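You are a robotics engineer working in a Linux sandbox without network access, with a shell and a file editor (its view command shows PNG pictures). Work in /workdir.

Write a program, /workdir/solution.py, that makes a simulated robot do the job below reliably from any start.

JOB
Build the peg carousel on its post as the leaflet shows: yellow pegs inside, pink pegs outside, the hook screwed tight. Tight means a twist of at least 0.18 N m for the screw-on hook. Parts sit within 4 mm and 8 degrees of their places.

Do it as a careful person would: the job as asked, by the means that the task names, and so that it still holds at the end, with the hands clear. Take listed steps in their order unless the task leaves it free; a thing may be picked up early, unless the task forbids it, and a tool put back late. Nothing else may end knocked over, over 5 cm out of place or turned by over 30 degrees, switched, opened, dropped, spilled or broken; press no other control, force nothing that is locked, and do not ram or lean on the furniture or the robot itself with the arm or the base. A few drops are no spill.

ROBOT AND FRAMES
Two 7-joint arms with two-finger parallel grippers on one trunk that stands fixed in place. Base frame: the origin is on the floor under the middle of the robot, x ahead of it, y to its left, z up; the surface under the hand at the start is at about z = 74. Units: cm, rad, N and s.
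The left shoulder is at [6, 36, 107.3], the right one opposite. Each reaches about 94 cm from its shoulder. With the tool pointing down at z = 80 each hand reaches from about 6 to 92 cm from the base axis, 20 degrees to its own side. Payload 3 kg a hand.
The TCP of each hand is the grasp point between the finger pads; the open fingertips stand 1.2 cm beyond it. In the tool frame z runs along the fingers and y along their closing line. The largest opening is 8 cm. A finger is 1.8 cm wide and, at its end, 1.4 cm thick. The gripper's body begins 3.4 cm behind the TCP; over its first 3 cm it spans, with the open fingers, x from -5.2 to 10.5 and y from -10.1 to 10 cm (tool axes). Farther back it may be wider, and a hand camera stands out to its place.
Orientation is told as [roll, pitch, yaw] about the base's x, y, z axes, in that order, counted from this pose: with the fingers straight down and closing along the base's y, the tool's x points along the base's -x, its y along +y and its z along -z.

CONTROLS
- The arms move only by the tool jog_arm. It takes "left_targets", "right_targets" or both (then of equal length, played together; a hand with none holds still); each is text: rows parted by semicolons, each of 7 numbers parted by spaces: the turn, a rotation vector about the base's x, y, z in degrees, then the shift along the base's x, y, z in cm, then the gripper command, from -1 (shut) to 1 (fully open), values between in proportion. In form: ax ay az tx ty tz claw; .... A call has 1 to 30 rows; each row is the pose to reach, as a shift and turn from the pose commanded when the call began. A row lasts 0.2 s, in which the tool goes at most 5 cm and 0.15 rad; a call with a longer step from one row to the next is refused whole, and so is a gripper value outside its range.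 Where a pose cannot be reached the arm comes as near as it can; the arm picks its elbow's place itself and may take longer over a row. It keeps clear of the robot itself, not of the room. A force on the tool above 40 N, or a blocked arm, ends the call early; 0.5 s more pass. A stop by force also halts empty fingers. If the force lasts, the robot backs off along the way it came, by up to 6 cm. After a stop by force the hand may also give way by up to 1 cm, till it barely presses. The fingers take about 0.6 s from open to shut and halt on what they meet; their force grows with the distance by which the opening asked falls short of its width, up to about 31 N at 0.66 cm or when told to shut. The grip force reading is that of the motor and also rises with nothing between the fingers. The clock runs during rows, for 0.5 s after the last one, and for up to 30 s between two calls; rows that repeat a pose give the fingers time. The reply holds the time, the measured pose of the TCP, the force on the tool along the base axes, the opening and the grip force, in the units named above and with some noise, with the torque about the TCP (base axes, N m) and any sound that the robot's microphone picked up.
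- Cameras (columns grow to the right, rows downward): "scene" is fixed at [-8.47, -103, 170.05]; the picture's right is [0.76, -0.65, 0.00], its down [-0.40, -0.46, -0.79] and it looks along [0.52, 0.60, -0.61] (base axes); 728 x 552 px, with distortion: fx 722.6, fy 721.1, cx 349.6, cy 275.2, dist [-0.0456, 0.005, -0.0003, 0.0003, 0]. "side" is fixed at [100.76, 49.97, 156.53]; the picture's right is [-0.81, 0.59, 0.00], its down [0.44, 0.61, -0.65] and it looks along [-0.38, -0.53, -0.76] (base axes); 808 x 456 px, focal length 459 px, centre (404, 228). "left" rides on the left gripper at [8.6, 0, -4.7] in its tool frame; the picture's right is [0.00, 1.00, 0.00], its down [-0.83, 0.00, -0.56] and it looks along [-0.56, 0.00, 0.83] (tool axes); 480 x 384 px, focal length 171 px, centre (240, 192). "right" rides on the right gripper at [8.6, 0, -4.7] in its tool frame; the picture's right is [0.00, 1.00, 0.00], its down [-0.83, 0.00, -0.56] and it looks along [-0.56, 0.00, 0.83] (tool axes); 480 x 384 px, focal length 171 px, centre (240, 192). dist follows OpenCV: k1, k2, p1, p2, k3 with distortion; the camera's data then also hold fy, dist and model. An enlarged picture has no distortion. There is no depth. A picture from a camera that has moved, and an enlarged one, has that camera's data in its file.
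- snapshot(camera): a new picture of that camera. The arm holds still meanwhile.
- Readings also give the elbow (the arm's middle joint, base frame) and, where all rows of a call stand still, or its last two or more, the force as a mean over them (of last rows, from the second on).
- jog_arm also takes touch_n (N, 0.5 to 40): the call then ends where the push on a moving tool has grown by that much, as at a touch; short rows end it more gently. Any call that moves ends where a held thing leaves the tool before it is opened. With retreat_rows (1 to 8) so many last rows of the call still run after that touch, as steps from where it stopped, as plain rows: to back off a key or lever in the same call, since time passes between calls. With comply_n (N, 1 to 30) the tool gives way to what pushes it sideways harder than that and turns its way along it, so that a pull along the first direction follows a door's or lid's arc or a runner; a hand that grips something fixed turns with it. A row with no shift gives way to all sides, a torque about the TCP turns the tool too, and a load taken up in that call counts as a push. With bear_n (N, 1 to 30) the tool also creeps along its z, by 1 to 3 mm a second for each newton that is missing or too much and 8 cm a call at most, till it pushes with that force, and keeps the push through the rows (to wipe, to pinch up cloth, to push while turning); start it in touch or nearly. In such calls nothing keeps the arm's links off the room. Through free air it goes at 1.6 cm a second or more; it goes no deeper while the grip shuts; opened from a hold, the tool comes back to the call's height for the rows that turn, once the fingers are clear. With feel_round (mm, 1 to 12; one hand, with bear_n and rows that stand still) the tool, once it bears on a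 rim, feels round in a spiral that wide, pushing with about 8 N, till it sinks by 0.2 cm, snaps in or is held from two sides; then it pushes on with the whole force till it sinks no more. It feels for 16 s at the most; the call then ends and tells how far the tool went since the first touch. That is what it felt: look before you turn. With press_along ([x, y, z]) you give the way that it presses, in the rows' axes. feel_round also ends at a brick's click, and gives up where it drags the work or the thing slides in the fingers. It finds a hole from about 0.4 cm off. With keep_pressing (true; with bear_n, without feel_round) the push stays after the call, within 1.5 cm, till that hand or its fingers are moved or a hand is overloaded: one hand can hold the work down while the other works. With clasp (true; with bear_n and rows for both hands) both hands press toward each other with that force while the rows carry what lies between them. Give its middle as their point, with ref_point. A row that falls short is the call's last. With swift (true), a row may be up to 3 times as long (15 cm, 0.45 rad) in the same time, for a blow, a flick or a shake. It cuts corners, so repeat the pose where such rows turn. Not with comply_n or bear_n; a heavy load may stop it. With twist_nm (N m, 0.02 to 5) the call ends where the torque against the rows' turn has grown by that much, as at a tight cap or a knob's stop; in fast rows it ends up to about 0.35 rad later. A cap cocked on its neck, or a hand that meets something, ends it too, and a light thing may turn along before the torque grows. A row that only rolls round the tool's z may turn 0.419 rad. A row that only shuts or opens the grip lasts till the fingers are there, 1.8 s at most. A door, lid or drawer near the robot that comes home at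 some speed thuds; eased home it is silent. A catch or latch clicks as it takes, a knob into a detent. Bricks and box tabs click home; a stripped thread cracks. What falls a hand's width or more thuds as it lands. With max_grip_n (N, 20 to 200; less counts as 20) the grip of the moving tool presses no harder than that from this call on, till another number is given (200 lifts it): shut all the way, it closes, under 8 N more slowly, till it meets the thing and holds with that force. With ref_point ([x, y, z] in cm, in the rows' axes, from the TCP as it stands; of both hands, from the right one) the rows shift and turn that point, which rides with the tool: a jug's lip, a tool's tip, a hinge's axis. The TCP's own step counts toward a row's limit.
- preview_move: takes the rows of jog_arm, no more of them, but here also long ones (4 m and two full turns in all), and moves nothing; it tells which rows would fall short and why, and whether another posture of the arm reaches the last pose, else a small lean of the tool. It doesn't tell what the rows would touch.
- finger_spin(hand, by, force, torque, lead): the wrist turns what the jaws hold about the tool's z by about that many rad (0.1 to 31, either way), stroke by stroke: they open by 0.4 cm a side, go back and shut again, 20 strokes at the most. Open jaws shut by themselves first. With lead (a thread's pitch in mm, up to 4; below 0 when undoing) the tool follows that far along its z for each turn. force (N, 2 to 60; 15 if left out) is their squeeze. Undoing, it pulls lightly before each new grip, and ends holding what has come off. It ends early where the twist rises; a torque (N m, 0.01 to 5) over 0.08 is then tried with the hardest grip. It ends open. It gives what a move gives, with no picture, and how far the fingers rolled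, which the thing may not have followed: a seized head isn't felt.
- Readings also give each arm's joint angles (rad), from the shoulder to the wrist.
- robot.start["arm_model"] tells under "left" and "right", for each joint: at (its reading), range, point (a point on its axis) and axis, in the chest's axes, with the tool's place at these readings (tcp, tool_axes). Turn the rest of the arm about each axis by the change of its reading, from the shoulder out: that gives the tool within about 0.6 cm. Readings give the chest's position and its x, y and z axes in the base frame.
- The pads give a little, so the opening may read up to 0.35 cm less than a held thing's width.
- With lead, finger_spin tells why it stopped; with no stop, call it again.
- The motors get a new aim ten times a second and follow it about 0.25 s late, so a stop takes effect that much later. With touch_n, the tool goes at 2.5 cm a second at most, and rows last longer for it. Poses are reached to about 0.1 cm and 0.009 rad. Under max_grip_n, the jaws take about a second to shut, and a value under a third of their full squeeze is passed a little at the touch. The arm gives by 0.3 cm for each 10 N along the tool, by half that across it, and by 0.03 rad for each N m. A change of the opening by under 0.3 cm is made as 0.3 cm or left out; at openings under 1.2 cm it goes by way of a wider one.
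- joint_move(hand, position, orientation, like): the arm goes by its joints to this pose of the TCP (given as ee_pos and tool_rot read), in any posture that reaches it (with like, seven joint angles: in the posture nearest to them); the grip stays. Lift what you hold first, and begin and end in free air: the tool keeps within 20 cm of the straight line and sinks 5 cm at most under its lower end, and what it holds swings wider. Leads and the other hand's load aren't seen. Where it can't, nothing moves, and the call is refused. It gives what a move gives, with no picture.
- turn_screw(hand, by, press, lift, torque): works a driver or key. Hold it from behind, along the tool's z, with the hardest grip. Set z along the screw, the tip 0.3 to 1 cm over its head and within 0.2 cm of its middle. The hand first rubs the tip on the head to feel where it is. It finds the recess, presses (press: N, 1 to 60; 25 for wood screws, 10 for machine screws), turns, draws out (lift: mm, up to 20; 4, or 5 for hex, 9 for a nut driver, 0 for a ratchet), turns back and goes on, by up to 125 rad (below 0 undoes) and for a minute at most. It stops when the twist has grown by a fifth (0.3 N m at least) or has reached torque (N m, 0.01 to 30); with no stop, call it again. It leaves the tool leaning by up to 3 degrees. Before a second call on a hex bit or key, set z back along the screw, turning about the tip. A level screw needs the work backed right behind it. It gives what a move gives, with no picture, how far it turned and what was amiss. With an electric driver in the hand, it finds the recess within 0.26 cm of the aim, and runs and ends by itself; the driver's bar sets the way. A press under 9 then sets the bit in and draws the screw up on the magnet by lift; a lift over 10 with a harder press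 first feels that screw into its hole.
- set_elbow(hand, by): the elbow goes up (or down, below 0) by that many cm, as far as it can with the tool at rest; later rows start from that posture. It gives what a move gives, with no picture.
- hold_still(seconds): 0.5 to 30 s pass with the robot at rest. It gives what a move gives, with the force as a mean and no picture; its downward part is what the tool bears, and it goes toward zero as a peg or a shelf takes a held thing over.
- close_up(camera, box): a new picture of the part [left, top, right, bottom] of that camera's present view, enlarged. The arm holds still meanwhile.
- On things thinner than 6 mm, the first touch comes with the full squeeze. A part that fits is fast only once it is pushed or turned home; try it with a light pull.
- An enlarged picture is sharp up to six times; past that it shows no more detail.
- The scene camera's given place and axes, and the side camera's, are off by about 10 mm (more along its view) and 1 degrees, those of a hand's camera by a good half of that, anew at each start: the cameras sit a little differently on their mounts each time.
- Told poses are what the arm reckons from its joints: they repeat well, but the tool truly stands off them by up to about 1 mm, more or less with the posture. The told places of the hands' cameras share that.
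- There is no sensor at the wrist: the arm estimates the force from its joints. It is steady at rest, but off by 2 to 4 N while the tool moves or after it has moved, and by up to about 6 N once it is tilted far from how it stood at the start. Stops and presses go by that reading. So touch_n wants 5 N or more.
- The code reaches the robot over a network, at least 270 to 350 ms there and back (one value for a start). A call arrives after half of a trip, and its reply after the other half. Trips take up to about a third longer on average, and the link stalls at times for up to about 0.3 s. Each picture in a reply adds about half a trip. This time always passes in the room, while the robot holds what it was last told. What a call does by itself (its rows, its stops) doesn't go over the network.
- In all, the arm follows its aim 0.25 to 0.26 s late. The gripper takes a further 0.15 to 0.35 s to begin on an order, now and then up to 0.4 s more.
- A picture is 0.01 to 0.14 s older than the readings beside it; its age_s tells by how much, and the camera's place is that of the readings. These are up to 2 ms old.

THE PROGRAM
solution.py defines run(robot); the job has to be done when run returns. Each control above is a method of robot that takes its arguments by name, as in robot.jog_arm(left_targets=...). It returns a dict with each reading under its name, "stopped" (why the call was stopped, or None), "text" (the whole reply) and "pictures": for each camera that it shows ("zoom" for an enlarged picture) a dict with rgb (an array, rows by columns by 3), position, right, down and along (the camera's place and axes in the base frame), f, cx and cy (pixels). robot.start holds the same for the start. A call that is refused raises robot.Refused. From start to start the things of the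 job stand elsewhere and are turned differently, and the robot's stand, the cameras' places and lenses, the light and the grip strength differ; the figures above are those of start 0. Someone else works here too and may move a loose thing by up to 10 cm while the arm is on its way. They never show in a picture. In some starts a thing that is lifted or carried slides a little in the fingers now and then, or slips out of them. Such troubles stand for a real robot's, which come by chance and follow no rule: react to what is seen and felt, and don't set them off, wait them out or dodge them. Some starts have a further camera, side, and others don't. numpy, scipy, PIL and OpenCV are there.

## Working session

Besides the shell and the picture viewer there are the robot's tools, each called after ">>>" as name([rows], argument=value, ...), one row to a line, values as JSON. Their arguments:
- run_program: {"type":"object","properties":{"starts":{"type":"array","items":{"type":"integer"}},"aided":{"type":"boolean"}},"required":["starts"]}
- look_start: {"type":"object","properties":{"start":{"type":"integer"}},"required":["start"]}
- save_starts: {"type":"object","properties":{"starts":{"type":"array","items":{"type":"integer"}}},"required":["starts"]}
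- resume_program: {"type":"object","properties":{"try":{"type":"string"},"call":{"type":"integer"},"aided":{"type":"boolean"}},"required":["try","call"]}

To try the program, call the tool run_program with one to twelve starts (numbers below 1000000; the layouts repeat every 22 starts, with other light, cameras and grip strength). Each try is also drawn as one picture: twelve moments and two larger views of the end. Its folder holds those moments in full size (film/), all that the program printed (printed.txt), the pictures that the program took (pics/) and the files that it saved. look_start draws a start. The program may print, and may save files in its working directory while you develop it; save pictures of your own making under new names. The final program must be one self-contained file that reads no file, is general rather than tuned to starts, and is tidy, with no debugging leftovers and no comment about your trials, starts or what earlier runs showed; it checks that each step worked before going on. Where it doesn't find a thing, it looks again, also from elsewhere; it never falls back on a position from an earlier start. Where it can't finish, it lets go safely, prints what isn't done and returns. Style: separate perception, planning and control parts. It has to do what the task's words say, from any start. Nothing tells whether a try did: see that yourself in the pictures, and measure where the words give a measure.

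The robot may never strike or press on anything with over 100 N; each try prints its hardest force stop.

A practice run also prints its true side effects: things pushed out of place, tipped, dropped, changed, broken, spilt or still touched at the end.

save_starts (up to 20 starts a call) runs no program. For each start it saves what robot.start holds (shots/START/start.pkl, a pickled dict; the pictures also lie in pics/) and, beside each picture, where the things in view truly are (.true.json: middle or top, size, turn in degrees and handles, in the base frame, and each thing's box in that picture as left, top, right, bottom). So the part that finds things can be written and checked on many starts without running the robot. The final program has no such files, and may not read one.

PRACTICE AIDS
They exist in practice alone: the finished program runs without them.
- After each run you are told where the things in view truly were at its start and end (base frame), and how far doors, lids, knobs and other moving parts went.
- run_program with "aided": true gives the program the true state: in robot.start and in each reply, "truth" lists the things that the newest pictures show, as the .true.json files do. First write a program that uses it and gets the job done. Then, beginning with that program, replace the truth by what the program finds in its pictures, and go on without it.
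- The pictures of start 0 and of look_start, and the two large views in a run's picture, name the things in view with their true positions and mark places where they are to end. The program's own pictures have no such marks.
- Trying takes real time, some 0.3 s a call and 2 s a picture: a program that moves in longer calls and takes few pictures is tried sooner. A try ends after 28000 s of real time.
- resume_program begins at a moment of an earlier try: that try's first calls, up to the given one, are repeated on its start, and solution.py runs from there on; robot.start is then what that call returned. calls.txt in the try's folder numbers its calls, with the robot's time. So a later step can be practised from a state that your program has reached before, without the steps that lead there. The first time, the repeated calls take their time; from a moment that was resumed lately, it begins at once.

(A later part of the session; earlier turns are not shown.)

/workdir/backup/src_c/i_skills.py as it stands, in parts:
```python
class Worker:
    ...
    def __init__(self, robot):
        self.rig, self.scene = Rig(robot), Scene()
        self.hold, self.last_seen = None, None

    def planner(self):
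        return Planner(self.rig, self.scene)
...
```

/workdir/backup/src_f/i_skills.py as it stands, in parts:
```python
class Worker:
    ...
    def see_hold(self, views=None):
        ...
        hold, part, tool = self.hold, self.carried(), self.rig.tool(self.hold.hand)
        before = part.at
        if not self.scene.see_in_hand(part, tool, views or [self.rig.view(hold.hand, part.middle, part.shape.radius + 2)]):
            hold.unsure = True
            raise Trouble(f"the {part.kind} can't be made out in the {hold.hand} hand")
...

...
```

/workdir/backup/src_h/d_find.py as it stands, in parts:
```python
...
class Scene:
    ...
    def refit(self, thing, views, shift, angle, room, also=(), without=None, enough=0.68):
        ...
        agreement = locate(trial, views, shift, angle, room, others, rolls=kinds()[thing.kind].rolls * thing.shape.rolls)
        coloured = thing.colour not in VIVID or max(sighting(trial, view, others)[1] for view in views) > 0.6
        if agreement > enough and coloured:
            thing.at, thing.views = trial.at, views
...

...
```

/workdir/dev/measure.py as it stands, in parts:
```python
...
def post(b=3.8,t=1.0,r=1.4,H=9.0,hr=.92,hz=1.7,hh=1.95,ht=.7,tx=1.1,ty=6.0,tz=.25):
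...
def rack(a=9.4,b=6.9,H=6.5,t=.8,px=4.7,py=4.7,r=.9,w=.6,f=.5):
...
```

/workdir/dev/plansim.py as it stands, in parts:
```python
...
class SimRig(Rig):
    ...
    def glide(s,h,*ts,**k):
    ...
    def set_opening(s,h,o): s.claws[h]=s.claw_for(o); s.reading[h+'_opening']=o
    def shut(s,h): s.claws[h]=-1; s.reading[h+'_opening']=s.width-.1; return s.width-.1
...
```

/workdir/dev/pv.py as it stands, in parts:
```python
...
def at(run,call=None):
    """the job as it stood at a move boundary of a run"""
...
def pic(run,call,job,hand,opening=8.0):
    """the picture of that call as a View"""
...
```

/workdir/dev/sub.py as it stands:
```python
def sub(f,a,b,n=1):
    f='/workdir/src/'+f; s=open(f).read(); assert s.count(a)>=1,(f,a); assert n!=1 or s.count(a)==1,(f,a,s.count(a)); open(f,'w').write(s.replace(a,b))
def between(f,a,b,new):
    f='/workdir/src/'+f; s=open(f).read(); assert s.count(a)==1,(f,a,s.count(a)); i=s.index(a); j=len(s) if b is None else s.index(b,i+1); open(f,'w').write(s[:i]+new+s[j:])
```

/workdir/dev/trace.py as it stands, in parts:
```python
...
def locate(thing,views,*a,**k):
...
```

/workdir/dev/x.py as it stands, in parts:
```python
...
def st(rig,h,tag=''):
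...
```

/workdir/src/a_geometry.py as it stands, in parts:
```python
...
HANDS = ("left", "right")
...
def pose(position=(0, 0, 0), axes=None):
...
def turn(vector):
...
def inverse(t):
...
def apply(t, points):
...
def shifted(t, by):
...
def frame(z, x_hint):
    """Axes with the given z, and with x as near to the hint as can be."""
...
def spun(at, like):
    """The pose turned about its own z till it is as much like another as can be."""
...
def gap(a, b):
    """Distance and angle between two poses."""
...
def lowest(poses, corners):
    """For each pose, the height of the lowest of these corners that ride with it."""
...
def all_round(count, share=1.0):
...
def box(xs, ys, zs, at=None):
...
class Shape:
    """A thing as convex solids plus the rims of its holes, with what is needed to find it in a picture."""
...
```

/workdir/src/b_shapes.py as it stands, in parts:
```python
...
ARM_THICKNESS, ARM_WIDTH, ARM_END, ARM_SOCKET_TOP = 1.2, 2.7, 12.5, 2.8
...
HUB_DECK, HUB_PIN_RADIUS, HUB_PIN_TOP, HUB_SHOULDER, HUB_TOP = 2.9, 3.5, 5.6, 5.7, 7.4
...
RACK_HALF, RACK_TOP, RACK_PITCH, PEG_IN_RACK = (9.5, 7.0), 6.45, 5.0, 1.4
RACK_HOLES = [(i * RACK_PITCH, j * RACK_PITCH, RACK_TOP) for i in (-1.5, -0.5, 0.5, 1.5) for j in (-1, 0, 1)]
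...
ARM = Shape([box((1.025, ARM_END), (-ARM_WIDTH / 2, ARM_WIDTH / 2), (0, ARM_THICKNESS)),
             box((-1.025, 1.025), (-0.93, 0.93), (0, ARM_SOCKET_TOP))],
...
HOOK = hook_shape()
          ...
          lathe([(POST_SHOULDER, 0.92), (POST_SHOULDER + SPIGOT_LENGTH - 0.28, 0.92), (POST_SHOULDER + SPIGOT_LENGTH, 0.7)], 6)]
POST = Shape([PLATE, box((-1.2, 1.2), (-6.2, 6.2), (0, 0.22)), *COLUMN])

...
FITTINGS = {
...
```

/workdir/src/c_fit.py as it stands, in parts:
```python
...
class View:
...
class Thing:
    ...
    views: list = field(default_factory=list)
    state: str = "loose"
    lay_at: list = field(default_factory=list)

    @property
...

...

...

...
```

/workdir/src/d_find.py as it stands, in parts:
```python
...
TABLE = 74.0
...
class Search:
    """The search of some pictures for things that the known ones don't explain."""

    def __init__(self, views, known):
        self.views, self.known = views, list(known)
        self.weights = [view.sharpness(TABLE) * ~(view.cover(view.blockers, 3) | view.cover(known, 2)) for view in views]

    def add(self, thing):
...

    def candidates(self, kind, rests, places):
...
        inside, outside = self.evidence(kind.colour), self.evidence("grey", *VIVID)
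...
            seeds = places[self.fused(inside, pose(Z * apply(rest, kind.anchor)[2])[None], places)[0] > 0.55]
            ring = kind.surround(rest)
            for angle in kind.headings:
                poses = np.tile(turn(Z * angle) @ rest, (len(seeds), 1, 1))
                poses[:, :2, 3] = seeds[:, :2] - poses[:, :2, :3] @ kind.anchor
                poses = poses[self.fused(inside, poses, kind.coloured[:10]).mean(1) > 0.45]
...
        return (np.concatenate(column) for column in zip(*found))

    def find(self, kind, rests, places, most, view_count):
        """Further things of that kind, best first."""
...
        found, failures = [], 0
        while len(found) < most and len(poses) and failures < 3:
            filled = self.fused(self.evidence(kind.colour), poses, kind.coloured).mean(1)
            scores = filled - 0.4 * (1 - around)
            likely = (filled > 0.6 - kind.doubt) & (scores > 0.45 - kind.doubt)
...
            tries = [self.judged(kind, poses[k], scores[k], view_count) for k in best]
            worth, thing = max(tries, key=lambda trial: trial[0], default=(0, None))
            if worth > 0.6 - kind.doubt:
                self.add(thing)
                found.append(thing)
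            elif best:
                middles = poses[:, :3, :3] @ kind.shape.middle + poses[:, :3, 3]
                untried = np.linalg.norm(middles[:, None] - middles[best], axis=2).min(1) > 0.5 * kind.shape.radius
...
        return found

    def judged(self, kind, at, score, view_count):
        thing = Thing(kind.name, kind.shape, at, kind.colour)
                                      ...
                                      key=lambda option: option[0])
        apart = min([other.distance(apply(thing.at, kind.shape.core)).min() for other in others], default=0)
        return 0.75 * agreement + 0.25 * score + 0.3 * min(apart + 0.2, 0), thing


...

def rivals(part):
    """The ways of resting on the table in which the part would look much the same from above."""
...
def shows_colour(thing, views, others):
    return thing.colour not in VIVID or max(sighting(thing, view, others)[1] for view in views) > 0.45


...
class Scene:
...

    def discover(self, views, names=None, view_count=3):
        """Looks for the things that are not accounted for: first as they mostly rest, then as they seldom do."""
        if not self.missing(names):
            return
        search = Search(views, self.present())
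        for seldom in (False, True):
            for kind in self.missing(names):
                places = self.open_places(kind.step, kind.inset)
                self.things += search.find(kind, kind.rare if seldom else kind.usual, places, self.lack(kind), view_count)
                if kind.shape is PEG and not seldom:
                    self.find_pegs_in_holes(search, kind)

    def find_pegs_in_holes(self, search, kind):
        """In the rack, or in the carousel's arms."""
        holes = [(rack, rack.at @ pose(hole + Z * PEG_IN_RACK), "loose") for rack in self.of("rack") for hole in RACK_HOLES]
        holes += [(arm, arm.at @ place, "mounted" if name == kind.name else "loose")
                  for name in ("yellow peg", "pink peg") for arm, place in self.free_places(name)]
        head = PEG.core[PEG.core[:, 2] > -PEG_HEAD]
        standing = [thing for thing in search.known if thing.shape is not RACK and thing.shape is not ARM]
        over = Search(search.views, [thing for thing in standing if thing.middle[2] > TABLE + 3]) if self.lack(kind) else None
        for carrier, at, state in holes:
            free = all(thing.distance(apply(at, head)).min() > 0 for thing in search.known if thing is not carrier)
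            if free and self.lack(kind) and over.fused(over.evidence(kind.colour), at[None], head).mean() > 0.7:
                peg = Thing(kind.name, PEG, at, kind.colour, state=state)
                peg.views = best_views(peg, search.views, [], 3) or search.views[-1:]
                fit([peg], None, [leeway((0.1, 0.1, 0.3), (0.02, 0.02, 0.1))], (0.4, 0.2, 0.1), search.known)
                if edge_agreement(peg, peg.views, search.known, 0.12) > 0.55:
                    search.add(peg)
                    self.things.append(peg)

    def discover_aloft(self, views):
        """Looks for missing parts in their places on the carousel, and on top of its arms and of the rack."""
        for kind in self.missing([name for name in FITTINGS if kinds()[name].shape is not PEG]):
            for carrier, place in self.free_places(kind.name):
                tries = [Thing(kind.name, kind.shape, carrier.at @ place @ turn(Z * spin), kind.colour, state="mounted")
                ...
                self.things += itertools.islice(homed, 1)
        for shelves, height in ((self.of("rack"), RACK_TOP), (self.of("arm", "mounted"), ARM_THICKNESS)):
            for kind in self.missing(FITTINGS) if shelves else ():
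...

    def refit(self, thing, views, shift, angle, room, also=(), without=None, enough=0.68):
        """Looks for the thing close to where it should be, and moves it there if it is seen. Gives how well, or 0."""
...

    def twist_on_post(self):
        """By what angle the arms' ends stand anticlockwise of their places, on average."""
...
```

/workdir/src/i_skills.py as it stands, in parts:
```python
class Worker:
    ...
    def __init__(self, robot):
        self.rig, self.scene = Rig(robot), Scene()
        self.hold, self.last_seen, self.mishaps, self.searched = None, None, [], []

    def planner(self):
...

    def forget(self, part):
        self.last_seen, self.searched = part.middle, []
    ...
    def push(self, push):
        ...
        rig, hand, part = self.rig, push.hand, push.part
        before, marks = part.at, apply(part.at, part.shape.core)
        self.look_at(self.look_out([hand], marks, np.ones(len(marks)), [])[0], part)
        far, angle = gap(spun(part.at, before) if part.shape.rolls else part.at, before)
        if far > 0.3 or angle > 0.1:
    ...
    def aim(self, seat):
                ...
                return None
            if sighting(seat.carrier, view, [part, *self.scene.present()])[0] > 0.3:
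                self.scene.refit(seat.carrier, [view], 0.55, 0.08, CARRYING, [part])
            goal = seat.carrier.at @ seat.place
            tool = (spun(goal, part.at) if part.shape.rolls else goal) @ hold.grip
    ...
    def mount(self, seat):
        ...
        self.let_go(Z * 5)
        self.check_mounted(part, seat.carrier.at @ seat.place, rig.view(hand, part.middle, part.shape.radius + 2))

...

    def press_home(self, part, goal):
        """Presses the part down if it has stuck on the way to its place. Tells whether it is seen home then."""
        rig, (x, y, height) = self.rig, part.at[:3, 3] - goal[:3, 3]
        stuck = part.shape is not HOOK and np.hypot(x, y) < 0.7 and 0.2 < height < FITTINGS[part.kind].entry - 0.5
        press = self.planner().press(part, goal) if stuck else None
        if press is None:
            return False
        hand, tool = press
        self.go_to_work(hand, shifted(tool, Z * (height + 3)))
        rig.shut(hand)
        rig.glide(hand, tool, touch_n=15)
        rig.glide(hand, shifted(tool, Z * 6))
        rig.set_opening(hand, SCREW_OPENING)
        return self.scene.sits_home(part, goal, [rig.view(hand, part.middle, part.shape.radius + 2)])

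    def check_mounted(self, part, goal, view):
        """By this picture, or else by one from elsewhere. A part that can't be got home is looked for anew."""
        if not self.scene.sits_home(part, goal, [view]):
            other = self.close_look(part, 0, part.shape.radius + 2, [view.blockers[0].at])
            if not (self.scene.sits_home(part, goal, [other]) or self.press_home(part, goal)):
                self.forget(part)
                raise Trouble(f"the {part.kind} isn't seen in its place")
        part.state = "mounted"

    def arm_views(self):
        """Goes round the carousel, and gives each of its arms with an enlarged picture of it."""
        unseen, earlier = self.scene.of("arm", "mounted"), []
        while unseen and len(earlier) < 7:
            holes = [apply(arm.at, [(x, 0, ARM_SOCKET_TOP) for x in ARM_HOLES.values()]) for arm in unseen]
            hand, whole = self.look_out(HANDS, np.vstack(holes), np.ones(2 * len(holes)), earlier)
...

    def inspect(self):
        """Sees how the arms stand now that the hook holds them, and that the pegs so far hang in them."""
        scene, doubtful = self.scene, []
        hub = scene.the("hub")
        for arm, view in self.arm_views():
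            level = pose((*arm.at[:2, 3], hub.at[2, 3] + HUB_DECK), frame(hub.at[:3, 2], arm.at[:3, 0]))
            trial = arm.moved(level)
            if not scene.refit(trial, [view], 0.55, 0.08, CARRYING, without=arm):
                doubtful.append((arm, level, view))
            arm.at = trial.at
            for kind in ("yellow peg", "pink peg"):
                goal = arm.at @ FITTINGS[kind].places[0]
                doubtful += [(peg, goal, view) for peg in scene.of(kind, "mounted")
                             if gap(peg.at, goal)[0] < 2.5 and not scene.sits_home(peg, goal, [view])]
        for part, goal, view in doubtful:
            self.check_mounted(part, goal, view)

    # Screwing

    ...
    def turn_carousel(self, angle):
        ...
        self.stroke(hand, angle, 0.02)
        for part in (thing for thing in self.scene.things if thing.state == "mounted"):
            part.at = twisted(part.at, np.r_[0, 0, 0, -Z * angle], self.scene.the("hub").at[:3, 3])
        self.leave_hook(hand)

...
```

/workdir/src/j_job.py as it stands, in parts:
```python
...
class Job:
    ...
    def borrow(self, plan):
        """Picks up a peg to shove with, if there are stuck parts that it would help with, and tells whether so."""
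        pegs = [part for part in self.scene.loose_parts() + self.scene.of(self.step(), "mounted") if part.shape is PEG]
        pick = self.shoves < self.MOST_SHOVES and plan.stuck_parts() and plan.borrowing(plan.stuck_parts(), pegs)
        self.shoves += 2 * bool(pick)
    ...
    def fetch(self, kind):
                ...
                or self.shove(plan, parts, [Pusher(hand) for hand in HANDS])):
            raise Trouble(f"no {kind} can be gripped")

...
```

```bash
cd /workdir
cat > /tmp/e.py <<'E'
exec(open('/workdir/dev/sub.py').read())
between('d_find.py','''    def candidates(self''','''    def judged(self''','''    def candidates(self, kind, rests, places):
        """Poses at which the thing's colour fills its outline, with the share of table round each and its rest's number."""
        inside, outside = self.evidence(kind.colour), self.evidence("grey", *VIVID)
        found = [(np.empty((0, 4, 4)), np.empty(0), np.empty(0))]
        for number, rest in enumerate(rests):
            seeds = places[self.fused(inside, pose(Z * apply(rest, kind.anchor)[2])[None], places)[0] > 0.55]
            ring = kind.surround(rest)
            for angle in kind.headings:
                poses = np.tile(turn(Z * angle) @ rest, (len(seeds), 1, 1))
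                poses[:, :2, 3] = seeds[:, :2] - poses[:, :2, :3] @ kind.anchor
                poses = poses[self.fused(inside, poses, kind.coloured[:10]).mean(1) > 0.45]
                found.append((poses, self.fused(outside, poses, ring).mean(1), np.full(len(poses), number)))
        return (np.concatenate(column) for column in zip(*found))

    def find(self, kind, rests, places, most, view_count):
        """Further things of that kind, best first."""
        poses, around, numbers = self.candidates(kind, rests, places)
        found, failures = [], 0
        while len(found) < most and len(poses) and failures < 3:
            filled = self.fused(self.evidence(kind.colour), poses, kind.coloured).mean(1)
            scores = filled - 0.4 * (1 - around)
            likely = (filled > 0.6 - kind.doubt) & (scores > 0.45 - kind.doubt)
            poses, around, numbers, scores = poses[likely], around[likely], numbers[likely], scores[likely]
            groups = [(np.flatnonzero(numbers == number), 1 + (len(rests) < 6)) for number in range(len(rests))]
            best = sorted({index[k] for index, count in [(np.arange(len(poses)), 4), *groups]
                           for k in distinct(poses[index], scores[index], kind.shape, 0.4 * kind.shape.radius, count)})
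            tries = [self.judged(kind, poses[k], scores[k], view_count) for k in best]
            worth, thing = max(tries, key=lambda trial: trial[0], default=(0, None))
            if worth > 0.6 - kind.doubt:
                self.add(thing)
                found.append(thing)
            elif best:
                middles = poses[:, :3, :3] @ kind.shape.middle + poses[:, :3, 3]
                untried = np.linalg.norm(middles[:, None] - middles[best], axis=2).min(1) > 0.5 * kind.shape.radius
                poses, around, numbers, failures = poses[untried], around[untried], numbers[untried], failures + 1
        return found

''')
sub('d_find.py','for view in views) > 0.6\n','for view in views) > 0.45\n')
E
python3 /tmp/e.py; python3 /tmp/a.py 2>&1 | head -10
```

```text
52 False [55.21 -4.83 77.45] -> [55.21 -4.83 77.45] [-0.  0. -1.] 0.44 col 0.71 2.1s .51 .19 .20 .16 .14 .45 .56 .58 .27 .22
65 True [55.3  -6.23 77.45] -> [55.59 -3.74 75.89] [0.09 0.97 0.21] 0.96 col 0.98 2.6s .34 .18 .12 .18 .15 .36 .87 .69 .76 .96 .43 .97 .97 .78 .96
69 True [55.45 -4.9  75.53] -> [55.59 -3.76 75.8 ] [0.09 0.97 0.21] 0.96 col 0.96 2.0s .61 .92 .65 .64 .87 .47 .96 .96 .96 .65
83 False [55.23 -6.22 77.45] -> [55.23 -6.22 77.45] [ 0.  0. -1.] 0.23 col 0.51 1.9s .27 .16 .13 .19 .15 .26 .23 .15 .17 .18
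311 True [55.56 -3.72 75.68] -> [55.56 -3.96 76.01] [0.09 0.98 0.15] 0.87 col 0.63 1.1s .81 .75 .59 .84 .87 .46 .89 .89 .89 .89
345 False [55.11 -6.17 77.45] -> [55.11 -6.17 77.45] [-0.  0. -1.] 0.27 col 0.46 2.1s .38 .47 .35 .37 .38 .38 .48 .38 .44 .39
349 False [55.71 -3.85 77.45] -> [55.71 -3.85 77.45] [-0.  0. -1.] 0.29 col 0.62 1.6s .35 .22 .27 .25 .21 .39 .36 .26 .28 .23
364 False [55.24 -6.37 77.45] -> [55.24 -6.37 77.45] [-0.  0. -1.] 0.19 col 0.42 2.1s .31 .33 .36 .29 .36 .37 .24 .34 .30 .30
368 True [55.48 -4.61 75.53] -> [55.57 -3.75 75.9 ] [0.09 0.97 0.21] 0.96 col 0.96 2.0s .74 .88 .68 .77 .96 .48 .97 .97 .97 .94
398 True [55.58 -3.63 75.73] -> [55.58 -3.78 75.61] [0.09 0.95 0.3 ] 0.89 col 0.72 1.1s .77 .71 .68 .89 .82 .45 .91 .90 .86 .91
```

```bash
cd /workdir; cat > /tmp/b.py <<'E'
exec(open('/workdir/dev/pv.py').read())
ims=[]
for st_,c,h in((49,52,'left'),(76,83,'left'),(342,345,'left'),(304,311,'right')):
    job=at('034_start27',st_); S=job.scene; p=min(S.of('yellow peg','loose'),key=lambda a:np.linalg.norm(a.middle-(55.5,-4,76)))
    v=pic('034_start27',c,job,h,3.4); kind=kinds()['yellow peg']; others=near(p,S.present(),20)
    places=S.table.places(kind.step,kind.inset); places=places[np.linalg.norm((places-p.middle)[:,:2],axis=1)<p.shape.radius+2]
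    se=Search([v],others); P,A,N=se.candidates(kind,[*kind.usual,*kind.rare],places)
    f=se.fused(se.evidence('yellow'),P,kind.coloured).mean(1); sc=f-0.4*(1-A)
    for n in range(5):
        i=np.flatnonzero(N==n)
        if len(i): k=i[sc[i].argmax()]; w,t=se.judged(kind,P[k],sc[k],1); print(c,n,len(i),'f %.2f a %.2f'%(f[k],A[k]),apply(P[k],PEG.middle),P[k][:3,2],'worth %.2f'%w,t.middle)
    m=(np.stack([v.colour('yellow'),v.colour('wood'),se.weights[0]/6],-1)*255).clip(0,255).astype(np.uint8)
    ims.append(np.vstack([cv2.resize(v.rgb[...,::-1].copy(),(360,288)),cv2.resize(m[...,::-1].copy(),(360,288))]))
cv2.imwrite('/tmp/m.png',np.hstack(ims))
E
python3 /tmp/b.py
```

```text
52 0 137 f 0.65 a 0.76 [55.6  -3.56 74.84] [-0.   -0.99  0.12] worth 0.39 [55.53 -3.31 74.83]
52 1 125 f 0.66 a 0.76 [55.6  -3.56 75.53] [-0.   -0.99 -0.13] worth 0.42 [55.6  -3.5  75.53]
52 2 118 f 0.65 a 0.78 [55.2  -5.16 75.53] [0.   0.93 0.36] worth 0.54 [55.57 -4.71 75.53]
52 3 81 f 0.62 a 0.77 [55.6  -3.16 76.04] [-0.   -0.99  0.12] worth 0.39 [55.46 -2.96 76.03]
52 4 306 f 0.71 a 0.70 [55.6  -4.8  77.45] [ 0.  0. -1.] worth 0.42 [55.32 -4.31 77.45]
83 0 130 f 0.67 a 0.75 [55.92 -3.6  74.84] [-0.26 -0.96  0.12] worth 0.39 [56.29 -3.17 74.84]
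83 1 94 f 0.68 a 0.75 [55.92 -3.6  75.53] [-0.26 -0.96 -0.13] worth 0.51 [55.71 -3.72 75.54]
83 2 104 f 0.65 a 0.78 [56.18 -3.79 75.53] [-0.47 -0.81  0.36] worth 0.41 [55.72 -3.61 75.53]
83 3 67 f 0.64 a 0.72 [55.2  -3.16 76.04] [-0.   -0.99  0.12] worth 0.48 [55.65 -2.97 76.04]
83 4 210 f 0.55 a 0.79 [54.8  -6.   77.45] [ 0.  0. -1.] worth 0.30 [55.33 -5.46 77.45]
345 0 180 f 0.67 a 0.76 [55.92 -3.6  74.84] [-0.26 -0.96  0.12] worth 0.42 [55.65 -3.73 74.83]
345 1 140 f 0.67 a 0.76 [55.92 -3.6  75.53] [-0.26 -0.96 -0.13] worth 0.51 [55.62 -3.58 75.53]
345 2 137 f 0.64 a 0.79 [55.2  -5.96 75.53] [0.   0.93 0.36] worth 0.41 [55.44 -5.37 75.53]
345 3 111 f 0.63 a 0.76 [55.92 -3.2  76.04] [-0.26 -0.96  0.12] worth 0.43 [55.82 -3.01 76.04]
345 4 370 f 0.82 a 0.69 [55.6  -4.4  77.45] [ 0.  0. -1.] worth 0.51 [55.45 -4.4  77.44]
```

View /tmp/m.png

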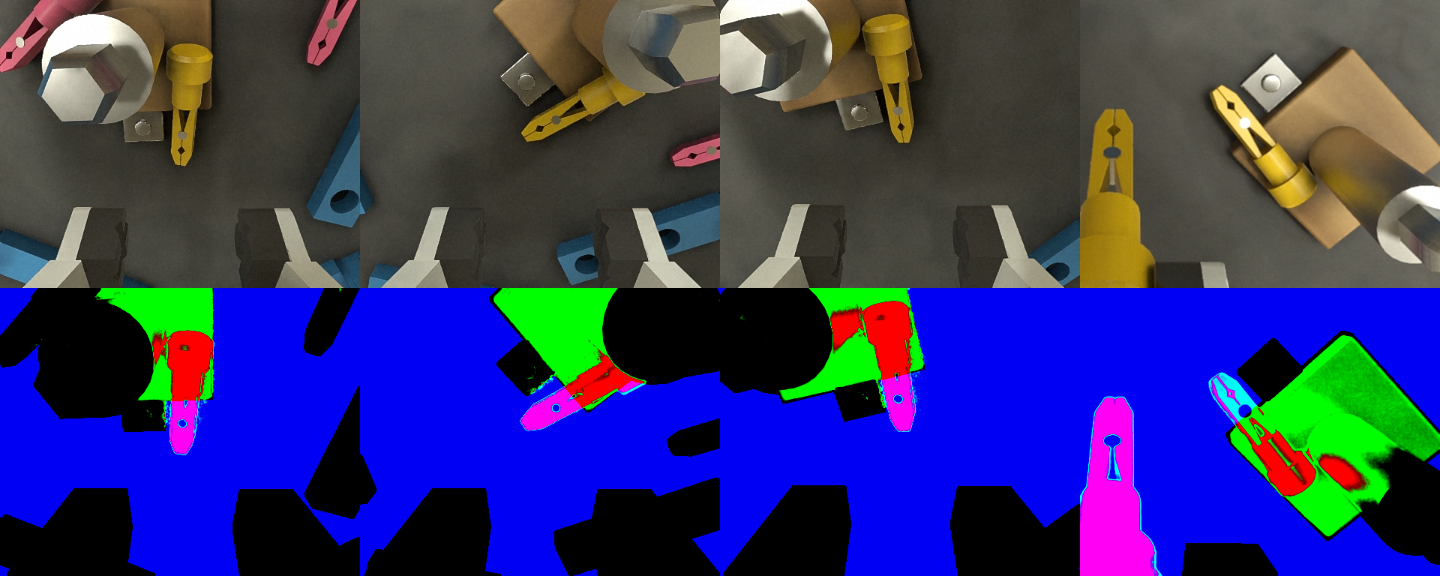

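```bash
cd /workdir; cat > /tmp/e.py <<'E'
exec(open('/workdir/dev/sub.py').read())
sub('b_shapes.py','''POST = Shape([PLATE, box((-1.2, 1.2), (-6.2, 6.2), (0, 0.22)), *COLUMN])''','''TABS = [box((-1.2, 1.2), ys, (0, 0.22)) for ys in ((-6.2, -3.9), (3.9, 6.2))]
POST, POST_BUT_PLATE = Shape([PLATE, *TABS, *COLUMN]), Shape([*TABS, *COLUMN])''')
sub('d_find.py','''    """The search of some pictures for things that the known ones don't explain."""

    def __init__(self, views, known):
        self.views, self.known = views, list(known)
        self.weights = [view.sharpness(TABLE) * ~(view.cover(view.blockers, 3) | view.cover(known, 2)) for view in views]
''','''    """The search of some pictures for things that the known ones don't explain. Parts may lie on the post's plate."""

    def __init__(self, views, known):
        self.views, self.known = views, list(known)
        covers = [Thing(thing.kind, POST_BUT_PLATE, thing.at) if thing.shape is POST else thing for thing in known]
        self.weights = [view.sharpness(TABLE) * ~(view.cover(view.blockers, 3) | view.cover(covers, 2)) for view in views]
''')
E
python3 /tmp/e.py; python3 /tmp/a.py 2>&1 | head -10; cat dev/refresh.py; sed -n 60,90p dev/x.py; ls data
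```

```text
52 True [55.21 -4.83 77.45] -> [55.54 -3.75 76.  ] [0.1  0.98 0.2 ] 0.95 col 0.97 2.8s .51 .19 .20 .16 .14 .45 .87 .70 .90 .95 .50 .95 .96 .93 .91
65 True [55.3  -6.23 77.45] -> [55.59 -3.74 75.89] [0.09 0.97 0.21] 0.97 col 0.98 2.9s .34 .18 .12 .18 .15 .36 .91 .70 .76 .97 .48 .97 .97 .97 .96
69 True [55.45 -4.9  75.53] -> [55.59 -3.74 75.89] [0.09 0.97 0.21] 0.97 col 0.97 2.9s .61 .92 .65 .64 .87 .47 .90 .64 .90 .97 .51 .96 .96 .93 .96
83 True [55.23 -6.22 77.45] -> [55.95 -3.98 74.91] [0.15 0.98 0.1 ] 0.97 col 0.99 2.6s .27 .16 .13 .19 .15 .26 .97 .71 .85 .92 .30 .96 .96 .96 .96
311 True [55.56 -3.72 75.68] -> [55.56 -3.96 76.01] [0.09 0.98 0.15] 0.87 col 0.63 1.8s .81 .75 .59 .84 .87 .46 .89 .89 .89 .89
345 True [55.11 -6.17 77.45] -> [55.58 -3.77 75.89] [0.09 0.97 0.21] 0.98 col 0.97 2.7s .38 .47 .35 .37 .38 .38 .91 .66 .76 .98 .55 .97 .97 .97 .97
349 True [55.71 -3.85 77.45] -> [55.57 -3.73 75.94] [0.09 0.97 0.21] 0.95 col 1.00 2.5s .35 .22 .27 .25 .21 .39 .93 .61 .90 .95 .44 .96 .96 .95 .61
364 True [55.24 -6.37 77.45] -> [55.58 -3.78 75.93] [0.09 0.98 0.2 ] 0.95 col 0.97 2.6s .31 .33 .36 .29 .36 .37 .90 .71 .76 .95 .46 .95 .95 .97 .96
368 True [55.48 -4.61 75.53] -> [55.57 -3.75 75.9 ] [0.09 0.97 0.21] 0.96 col 0.96 2.7s .74 .88 .68 .77 .96 .48 .90 .65 .92 .94 .51 .97 .97 .98 .96
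398 True [55.58 -3.63 75.73] -> [55.58 -3.78 75.61] [0.09 0.95 0.3 ] 0.89 col 0.72 2.8s .77 .71 .68 .89 .82 .45 .71 .64 .85 .76 .45 .91 .91 .90 .86
import os; os.environ['OMP_NUM_THREADS']=os.environ['OPENBLAS_NUM_THREADS']='1'
exec(open('/workdir/dev/x.py').read()); cv2.setNumThreads(1)
for n in sys.argv[1:]: refresh(int(n)); sys.stdout.flush()
    S.calibrate(vs,list(rig.cameras.values())); S.discover(vs)
    if verbose: report(n,rig,S,time.time()-t0)
    return rig,vs,S
def report(n,rig,S,dt=0):
    errs=[]
    for t in truth(n):
        c=[x for x in S.things if x.kind.split()[-1]==t['name'].split()[-1]]
        errs.append(min([np.linalg.norm(x.middle-t['centre']) for x in c],default=99))
    ag=[(edge_agreement(t,t.views,near(t,S.things,12)),t.kind) for t in S.things if t.kind!='leaflet']
    print(n,'miss',[(k.name,k.count-len(S.of(k.name))) for k in S.missing()],'err med %.2f max %.2f'%(np.median(errs),max(errs)),'worst agree %.2f %s'%min(ag),'post',*[(t.at[:2,3].round(1).tolist(),round(float(np.degrees(yaw_of(t.at))),1)) for t in S.of('post')],'%.0fs'%dt)
def cached(n):
    rig,vs=survey_views(n); cams,ths=pickle.load(open('/tmp/p%d.pkl'%n,'rb'))
    for h in HANDS: rig.cameras[h].correction=cams[h].correction
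    S=Scene(); S.table=Table(vs[:4]); S.things=[Thing(k,kinds()[k].shape,at,kinds()[k].colour) for k,at in ths]
    return rig,vs,S
def refresh(n):
    rig,vs,S=perceive(n); f='/workdir/data/state_%d.pkl'%n; d=pickle.load(open(f,'rb'))
    d['things']=[(t.kind,t.at,t.state) for t in S.things]; d['cams']={h:(c.correction,c.grey) for h,c in rig.cameras.items()}; d['table']=(S.table.low,S.table.high)
    pickle.dump(d,open(f,'wb')); return rig,vs,S
def cached(n):
    rig,vs=survey_views(n); d=pickle.load(open('/workdir/data/state_%d.pkl'%n,'rb'))
    for h in HANDS: rig.cameras[h].correction=d['cams'][h][0]
    S=Scene(); S.table=Table(vs[:4]); S.things=[Thing(k,kinds()[k].shape,at,kinds()[k].colour) for k,at,_ in d['things']]
    return rig,vs,S
def run_views(run,count=None,cams=None):
    import json
    cams=cams or {h:Camera() for h in HANDS}; out=[]; tools=dict(PARKED)
    for f in sorted(_g.glob('/workdir/runs/%s/pics/*.png'%run)):
        h=f[:-4].split('_')[-1]
        if h not in HANDS: continue
        j=json.load(open(f[:-4]+'.json')); p=dict(j,rgb=cv2.imread(f)[...,::-1].copy())
state_0.pkl
state_1.pkl
state_11.pkl
state_12.pkl
state_13.pkl
state_14.pkl
state_15.pkl
state_16.pkl
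state_17.pkl
state_18.pkl
state_19.pkl
state_2.pkl
state_21.pkl
state_3.pkl
state_4.pkl
state_5.pkl
state_6.pkl
state_7.pkl
state_8.pkl
state_9.pkl
survey_0.pkl
survey_1.pkl
survey_10.pkl
survey_11.pkl
survey_12.pkl
survey_13.pkl
survey_14.pkl
survey_15.pkl
survey_16.pkl
survey_17.pkl
survey_18.pkl
survey_19.pkl
survey_2.pkl
survey_21.pkl
survey_3.pkl
survey_4.pkl
survey_5.pkl
survey_6.pkl
survey_7.pkl
survey_8.pkl
survey_9.pkl
tmp_state.pkl
```

```bash
cd /workdir; grep -n "sits_home\|check_mounted\|discover_aloft\|press_home" src/*.py dev/trace.py dev/plansim.py | cut -c1-170; cat > /tmp/e.py <<'E'
exec(open('/workdir/dev/sub.py').read())
# intrusion
sub('d_find.py','''        apart = min([other.distance(apply(thing.at, kind.shape.core)).min() for other in others], default=0)
        return 0.75 * agreement + 0.25 * score + 0.3 * min(apart + 0.2, 0), thing
''','''        return 0.75 * agreement + 0.25 * score - 0.3 * intrusion(thing, others), thing
''')
sub('d_find.py','''def rivals(part):''','''def intrusion(thing, others):
    """How much deeper the thing would reach into the others than errors of measuring explain."""
    return max([0, *(-0.2 - other.distance(apply(thing.at, thing.shape.core)).min() for other in others)])


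def rivals(part):''')
between('d_find.py','''    def refit(self''','''    def twist_on_post''','''    def refit(self, thing, views, shift, angle, room, also=(), without=None, enough=0.68, pivot=None):
        """Looks for the thing close to where it should be, and moves it there if it is seen. Gives how well, or 0."""
        others = [other for other in (*near(thing, self.present(), 20), *also) if other is not without]
        over_table = lowest(thing.at[None], thing.shape.corners)[0] - TABLE
        trial = thing.moved(shifted(thing.at, -Z * over_table * (over_table < 0.4)))
        agreement = locate(trial, views, shift, angle, room, others, pivot, kinds()[thing.kind].rolls * thing.shape.rolls)
        if agreement < enough or not shows_colour(trial, views, others):
            return 0.0
        thing.at, thing.views = trial.at, views
        return agreement

    def identify(self, part, view):
        """Settles from a close picture how a loose part lies, trying all ways in case of doubt. Tells whether it could."""
        def fitted(trial, room=PROPPED, shift=1.0):
            return self.refit(trial, [view], shift, 0.25, room, without=part, enough=0.4) - 0.3 * intrusion(trial, others), trial

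        kind, others = kinds()[part.kind], near(part, self.present(), 20)
        tries = [fitted(part.moved(part.at))]
        if tries[0][0] < 0.92:
            places = self.table.places(kind.step, kind.inset)
            places = places[np.linalg.norm((places - part.middle)[:, :2], axis=1) < part.shape.radius + 2]
            found = Search([view], others).find(kind, [*kind.usual, *kind.rare], places, 1, 1)
            tries += [fitted(trial) for base in (part, *found) for trial in rivals(base)]
            for _, trial in sorted(tries, key=lambda option: -option[0])[:4]:
                agreement, leaning = fitted(trial.moved(trial.at), LEANING, 0.3)
                touching = any(other.distance(leaning.skin()).min() < 0.3 for other in others)
                tries += [(agreement - 0.03, leaning)] * int(touching and leaning.skin()[:, 2].min() > TABLE - 0.3)
        agreement, best = max(tries, key=lambda option: option[0])
        part.sure = agreement > 0.68
        if part.sure:
            part.at, part.views = best.at, [view]
        return part.sure

    def turn_mounted(self, angle, but=None):
        """Notes that the carousel has turned anticlockwise within its play on the post."""
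        axis = self.the("hub").at[:3, 3]
        for part in (thing for thing in self.things if thing.state == "mounted" and thing is not but):
            part.at = twisted(part.at, np.r_[0, 0, 0, Z * angle], axis)

    def see_arm(self, arm, views, also=()):
        """Refits a mounted arm, which may have turned with the carousel. Tells whether it is seen."""
        return bool(self.refit(arm, views, 0.3, 0.15, CARRYING, also, pivot=pose(self.the("hub").at[:3, 3])))

    def see_carrier(self, carrier, views, part):
        """Refits what the part goes on, as far as the views show that, and with it the rest of the carousel."""
        before, also = carrier.at, [part] * (part not in self.present())
        if max(sighting(carrier, view, [*also, *self.present()])[0] for view in views) < 0.3:
            return
        if carrier.shape is not ARM:
            self.refit(carrier, views, 0.55, 0.08, CARRYING, also)
        elif self.see_arm(carrier, views, also):
            old, new = (complex(*(apply(at, X * ARM_END) - self.the("hub").at[:3, 3])[:2]) for at in (before, carrier.at))
            self.turn_mounted(np.angle(new / old), carrier)

    def sits_home(self, part, carrier, place, views):
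        """Whether the views show the part in its place on a carrier. It is looked for there, and where it was thought to be."""
        home = spun(carrier.at @ place, part.at) if part.shape.rolls else carrier.at @ place
        for trial in (part.moved(part.at), part.moved(home)) if views else ():
            if self.refit(trial, views, 0.4, 0.1, SETTLING, without=part, enough=0.52 if part.shape is PEG else 0.68):
                part.at, part.views = trial.at, views
                far, angle = gap(spun(part.at, home) if part.shape.rolls else part.at, home)
                if far < 0.55 and angle < 0.14:
                    return True
        return False

''')
sub('c_fit.py','''    state: str = "loose"
''','''    state: str = "loose"
    sure: bool = False
''')
between('d_find.py','''    def discover(self''','''    def find_pegs_in_holes''','''    def discover(self, views, names=None, view_count=3):
        """Looks for the things that are not accounted for: on the carousel, then as they mostly rest, then as they seldom do."""
        if self.of("hub", "mounted"):
            self.find_mounted(views)
        if not self.missing(names):
            return
        search = Search(views, self.present())
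        for seldom in (False, True):
            for kind in self.missing(names):
                if kind.shape is PEG and not seldom:
                    self.find_pegs_in_holes(search, kind, self.carousel_holes(kind))
                places = self.open_places(kind.step, kind.inset)
                self.things += search.find(kind, kind.rare if seldom else kind.usual, places, self.lack(kind), view_count)
                if kind.shape is PEG and not seldom:
                    self.find_pegs_in_holes(search, kind, self.rack_holes())

    def find_mounted(self, views):
        """Looks for missing parts other than pegs in their places."""
        for kind in self.missing(["hub", "arm", "hook"]):
            for carrier, place in self.free_places(kind.name):
                tries = [Thing(kind.name, kind.shape, carrier.at @ place @ turn(Z * spin), kind.colour, state="mounted")
                         for spin in (all_round(12) if kind.shape.rolls else [0])]
                homed = (part for part in tries if self.lack(kind)
                         and self.sits_home(part, carrier, place, best_views(part, views, self.present(), 2)))
                self.things += itertools.islice(homed, 1)

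    def rack_holes(self):
        return [(rack, rack.at @ pose(hole + Z * PEG_IN_RACK), "loose") for rack in self.of("rack") for hole in RACK_HOLES]

    def carousel_holes(self, kind):
        return [(arm, arm.at @ place, "mounted" if name == kind.name else "loose")
                for name in ("yellow peg", "pink peg") for arm, place in self.free_places(name)]

''')
between('d_find.py','''    def find_pegs_in_holes''','''        head = PEG.core''','''    def find_pegs_in_holes(self, search, kind, holes):
        """Each hole is given as its carrier, a peg's pose in it and that peg's state."""
        if not holes or not self.lack(kind):
            return
''')
sub('d_find.py','''if thing.middle[2] > TABLE + 3]) if self.lack(kind) else None''','''if thing.middle[2] > TABLE + 3])''')
between('d_find.py','''    def discover_aloft''','''        for shelves, height''','''    def discover_aloft(self, views):
        """Looks for missing parts on the post, and on top of the carousel's arms and of the rack."""
        self.find_mounted(views)
''')
# skills
sub('i_skills.py','''            if sighting(seat.carrier, view, [part, *self.scene.present()])[0] > 0.3:
                self.scene.refit(seat.carrier, [view], 0.55, 0.08, CARRYING, [part])
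''','''            self.scene.see_carrier(seat.carrier, [view], part)
''')
sub('i_skills.py','''self.check_mounted(part, seat.carrier.at @ seat.place, rig.view(hand, part.middle, part.shape.radius + 2))''',
'''self.check_mounted(part, seat.carrier, seat.place, rig.view(hand, part.middle, part.shape.radius + 2))''')
between('i_skills.py','''    def press_home''','''    def arm_views''','''    def press_home(self, part, goal):
        """Presses the part down if it has stuck on the way to its place, and then gives a picture of it."""
        rig, (x, y, height) = self.rig, part.at[:3, 3] - goal[:3, 3]
        stuck = part.shape is not HOOK and np.hypot(x, y) < 0.7 and 0.2 < height < FITTINGS[part.kind].entry - 0.5
        press = self.planner().press(part, goal) if stuck else None
        if press is None:
            return None
        hand, tool = press
        self.go_to_work(hand, shifted(tool, Z * (height + 3)))
        rig.shut(hand)
        rig.glide(hand, tool, touch_n=15)
        rig.glide(hand, shifted(tool, Z * 6))
        rig.set_opening(hand, SCREW_OPENING)
        return rig.view(hand, part.middle, part.shape.radius + 2)

    def check_mounted(self, part, carrier, place, view):
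        """By this picture, or else by one from elsewhere. A part that can't be got home is looked for anew."""
        def shows_it_home(view):
            if view and part.shape is PEG:
                self.scene.see_carrier(carrier, [view], part)
            return view and self.scene.sits_home(part, carrier, place, [view])

        if not (shows_it_home(view) or shows_it_home(self.close_look(part, 0, part.shape.radius + 2, [view.blockers[0].at]))
                or shows_it_home(self.press_home(part, carrier.at @ place))):
            self.forget(part)
            raise Trouble(f"the {part.kind} isn't seen in its place")
        part.state = "mounted"

''')
between('i_skills.py','''    def inspect(self)''','''    # Screwing''','''    def inspect(self):
        """Sees how the arms stand now that the hook holds them, and that the pegs so far hang in them."""
        scene, doubtful = self.scene, []
        hub = scene.the("hub")
        for arm, view in self.arm_views():
            arm.at = level = pose((*arm.at[:2, 3], hub.at[2, 3] + HUB_DECK), frame(hub.at[:3, 2], arm.at[:3, 0]))
            if not scene.see_arm(arm, [view]):
                doubtful.append((arm, hub, inverse(hub.at) @ level, view))
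            for kind in ("yellow peg", "pink peg"):
                place = FITTINGS[kind].places[0]
                doubtful += [(peg, arm, place, view) for peg in scene.of(kind, "mounted")
                             if gap(peg.at, arm.at @ place)[0] < 2.5 and not scene.sits_home(peg, arm, place, [view])]
        for doubt in doubtful:
            self.check_mounted(*doubt)

''')
sub('i_skills.py','''        for part in (thing for thing in self.scene.things if thing.state == "mounted"):
            part.at = twisted(part.at, np.r_[0, 0, 0, -Z * angle], self.scene.the("hub").at[:3, 3])
''','''        self.scene.turn_mounted(-angle)
''')
sub('i_skills.py','''        before, marks = part.at, apply(part.at, part.shape.core)
        self.look_at(self.look_out([hand], marks, np.ones(len(marks)), [])[0], part)
''','''        before = part.at
        self.look_again(part, [hand])
''')
sub('i_skills.py','''    def forget(self, part):''','''    def look_again(self, part, hands=HANDS):
        """The same from a lookout; after a failure, the next one is turned otherwise."""
        marks = apply(part.at, part.shape.core)
        self.look_at(self.look_out(hands, marks, np.ones(len(marks)), self.vain_looks)[0], part)
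        self.vain_looks.clear()

    def forget(self, part):''')
sub('i_skills.py','''        self.hold, self.last_seen, self.mishaps, self.searched = None, None, [], []
''','''        self.hold, self.last_seen = None, None
        self.mishaps, self.searched, self.vain_looks = [], [], []
''')
sub('j_job.py','''        pegs = [part for part in self.scene.loose_parts() + self.scene.of(self.step(), "mounted") if part.shape is PEG]
''','''        for part in plan.stuck_parts():
            if not part.sure and self.shoves < self.MOST_SHOVES:
                self.shoves += 1
                self.worker.look_again(part)
                return True
        pegs = [part for part in self.scene.loose_parts() + self.scene.of(self.step(), "mounted") if part.shape is PEG]
''')
sub('j_job.py','''            raise Trouble(f"no {kind} can be gripped")''','''            self.worker.forget(parts[0])
            raise Trouble(f"no {kind} can be gripped")''')
sub('j_job.py','''"""Picks up a peg to shove with, if there are stuck parts that it would help with, and tells whether so."""''','''"""Makes sure of the stuck parts, or picks up a peg that would help to shove them. Tells whether it did either."""''')
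E
python3 /tmp/e.py; python3 /tmp/a.py 2>&1 | cut -c1-110; sed -n 1,60p dev/plansim.py
```

```text
src/d_find.py:298:    def discover_aloft(self, views):
src/d_find.py:305:                         and self.sits_home(part, part.at, best_views(part, views, self.present(), 2)))
src/d_find.py:395:    def sits_home(self, part, goal, views):
src/i_skills.py:122:            scene.discover_aloft(views[-2:])
src/i_skills.py:310:        self.check_mounted(part, seat.carrier.at @ seat.place, rig.view(hand, part.middle, part.shape.radius + 2))
src/i_skills.py:329:    def press_home(self, part, goal):
src/i_skills.py:342:        return self.scene.sits_home(part, goal, [rig.view(hand, part.middle, part.shape.radius + 2)])
src/i_skills.py:344:    def check_mounted(self, part, goal, view):
src/i_skills.py:346:        if not self.scene.sits_home(part, goal, [view]):
src/i_skills.py:348:            if not (self.scene.sits_home(part, goal, [other]) or self.press_home(part, goal)):
src/i_skills.py:379:                             if gap(peg.at, goal)[0] < 2.5 and not scene.sits_home(peg, goal, [view])]
src/i_skills.py:381:            self.check_mounted(part, goal, view)
dev/trace.py:34:for _n in ('survey','search','pick','push','put_down','hand_over','mount','screw_hook','inspect','turn_carousel','press_home'): traced(Worker,_n)
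dev/plansim.py:51:    w.true_up=lambda:None; w.push=push; w.pick,w.hand_over,w.screw_hook,w.check_mounted=pick,ho,screw,cm
52 True [55.21 -4.83 77.45] -> [55.54 -3.75 76.  ] [0.1  0.98 0.2 ] 0.95 col 0.97 2.7s .51 .19 .20 .16 .14 .45
65 True [55.3  -6.23 77.45] -> [55.59 -3.74 75.89] [0.09 0.97 0.21] 0.97 col 0.98 2.9s .34 .18 .12 .18 .15 .36
69 True [55.45 -4.9  75.53] -> [55.59 -3.74 75.89] [0.09 0.97 0.21] 0.97 col 0.97 2.8s .61 .92 .65 .64 .87 .47
83 True [55.23 -6.22 77.45] -> [55.66 -3.84 75.61] [0.1  0.98 0.19] 0.96 col 0.96 2.8s .27 .16 .13 .19 .15 .26
311 True [55.56 -3.72 75.68] -> [55.56 -3.96 76.01] [0.09 0.98 0.15] 0.87 col 0.63 2.0s .81 .75 .59 .84 .87 .4
345 True [55.11 -6.17 77.45] -> [55.58 -3.77 75.89] [0.09 0.97 0.21] 0.98 col 0.97 2.9s .38 .47 .35 .37 .38 .3
349 True [55.71 -3.85 77.45] -> [55.57 -3.73 75.94] [0.09 0.97 0.21] 0.95 col 1.00 2.5s .35 .22 .27 .25 .21 .3
364 True [55.24 -6.37 77.45] -> [55.58 -3.78 75.93] [0.09 0.98 0.2 ] 0.95 col 0.97 2.7s .31 .33 .36 .29 .36 .3
368 True [55.48 -4.61 75.53] -> [55.57 -3.75 75.9 ] [0.09 0.97 0.21] 0.96 col 0.96 3.0s .74 .88 .68 .77 .96 .4
398 True [55.58 -3.63 75.73] -> [55.58 -3.78 75.61] [0.09 0.95 0.3 ] 0.89 col 0.72 2.9s .77 .71 .68 .89 .82 .4
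493 True [ 61.3  -56.85  74.69] [ 0.11  0.04 -0.99] 1.7s .75 .74 .48 .33 1.00 .73 .48 .32 1.00 1.00 1.00 .74 .
511 True [ 49.65 -61.34  74.69] [ 0.13 -0.01 -0.99] 1.7s .85 .79 .32 .33 1.00 .79 .32 .33 1.00 1.00 1.00 .83 .
530 True [ 45.75 -65.53  74.69] [ 0.11 -0.06 -0.99] 1.7s .73 .73 .47 .33 1.00 .74 .47 .33 1.00 1.00 1.00 .73 .
548 True [ 48.17 -63.24  74.65] [ 0.12 -0.07 -0.99] 1.7s .83 .75 .46 .34 .95 .77 .46 .34 .95 .95 .95 .82 .72
import os; os.environ["OMP_NUM_THREADS"]=os.environ["OPENBLAS_NUM_THREADS"]="1"
# offline dry run of the planning: things teleport, no pictures
exec(open('/workdir/dev/x.py').read()); exec(open('/workdir/dev/trace.py').read())
os.chdir('/tmp')
VERB='-v' in sys.argv
def log(*a):
    LOG.append(' '.join(str(x) for x in a))
    if VERB: print(*a,flush=True)
Job.next_move=_nm; sighting=lambda *a:(0,0)
class SimRig(Rig):
    def put(s,h,T,q=None):
        ch=s.chains[h]; q,ok=ch.solve(T,s.joints(h) if q is None else q,12,.1)
        s.reading[h+'_ee_pos']=T[:3,3]; s.reading[h+'_tool_rot']=Rotation.from_matrix(T[:3,:3]@FINGERS_DOWN).as_euler('xyz'); s.reading[h+'_joint angles']=q[0]; return ok[0]
    def follow(s,h,route):
        path,qs=route.path,route.postures; w=s.worker
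        if not route.plain: log('   swings',h,qs[0].round(1),qs[-1].round(1))
        if w.holds(h) and not w.planner().keeps_over_table(path): log('   offtable',w.scene.table.margin(path[:,:3,3]).min())
        if w.holds(h): log('   carry top %.0f'%path[:,2,3].max())
        s.put(h,path[-1],qs[-1]); s.reading['t']+=1+.15*len(path)
        if s.claws[h]>-1: s.reading[h+'_opening']=(s.claws[h]+1)*4
        return True
    def glide(s,h,*ts,**k):
        ok=True
        for t in steps_through([s.tool(h),*ts],4,.2):
            ok=s.put(h,t); s.reading['t']+=.2
        s.reading['t']+=1
        if not ok: log('   glide out of reach',h,ts[-1][:3,3])
        if s.claws[h]>-1: s.reading[h+'_opening']=(s.claws[h]+1)*4
        return True
    def set_opening(s,h,o): s.claws[h]=s.claw_for(o); s.reading[h+'_opening']=o
    def shut(s,h): s.claws[h]=-1; s.reading[h+'_opening']=s.width-.1; return s.width-.1
    def view(s,*a): return None
    def jog(s,*a,**k): pass
    def call(s,*a,**k): pass
def limited(job):
    f=job.next_move
    def g():
        pickle.dump(freeze(job),open('/tmp/end_%d.pkl'%job.n,'wb')); open('/tmp/plan_%d.txt'%job.n,'w').write('\n'.join(LOG))
        if job.scene.of('hub','mounted') and sum(' put_down ' in l for l in LOG[-12:])>=6: raise Trouble('loop')
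        f()
    return g
def dry(n):
    LOG.clear(); job=Job(Fake(n)); job.n=n; d=pickle.load(open(f'/tmp/end_{n}.pkl' if '-c' in sys.argv else f'/workdir/data/state_{n}.pkl','rb')); thaw(job,d); w=job.worker; w.rig.__class__=SimRig; w.rig.worker=w; w.rig.reading=dict(d['reading']); w.rig.reading['stopped']=None
    w.look_at=lambda *a:None; w.scene.see_in_hand=lambda *a:True; w.scene.refit=lambda *a:True; w.scene.review=lambda *a:None; w.search=lambda:None; w.stroke=lambda *a,**k:None
    op,oh=w.pick,w.hand_over
    def pick(p): w.rig.width=p.hold.site.width; op(p)
    def ho(o,at): w.rig.width=o.site.width; oh(o,at)
    def screw(): h=w.reach_for_hook(); w.rig.glide(h,shifted(w.rig.tool(h),Z*6)); w.scene.the('hook').at[2,3]-=.8
    def cm(part,goal,view): part.state='mounted'; part.at=spun(goal,part.at) if part.shape.rolls else goal
    def push(p): log('#0 push',brief(p)); w.go_to_work(p.hand,shifted(p.tool,p.way)); w.rig.glide(p.hand,p.tool,shifted(p.tool,p.stroke),shifted(p.tool,p.stroke+p.way)); p.part.at=shifted(p.part.at,p.stroke-unit(p.stroke))
    w.true_up=lambda:None; w.push=push; w.pick,w.hand_over,w.screw_hook,w.check_mounted=pick,ho,screw,cm
    job.MOST_TROUBLES=3; job.MOST_MOVES=60
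    if '-t' in sys.argv: job.MOST_TROUBLES=1; job.wind_up=lambda:None
    job.next_move=limited(job); t0=time.time()
    import io,contextlib; o=io.StringIO()
    with contextlib.redirect_stdout(sys.stdout if VERB else o): job.do(); job.wind_up()
    c=lambda k:sum(' %s '%k in l for l in LOG)
    print(n,'undone',job.undone()[:3],'picks',c('pick'),'downs',c('put_down'),'overs',c('hand_over'),'pushes',c('push'),'unreach',c('glide'),'swings',c('swings'),'off',c('offtable'),'real %.0f'%(time.time()-t0),sorted(set(o.getvalue().replace('Trying again: ','').split('\n'))-{''}),flush=True)
    open('/tmp/plan_%d.txt'%n,'w').write('\n'.join(LOG)); pickle.dump(freeze(job),open('/tmp/end_%d.pkl'%n,'wb'))
    return job
```

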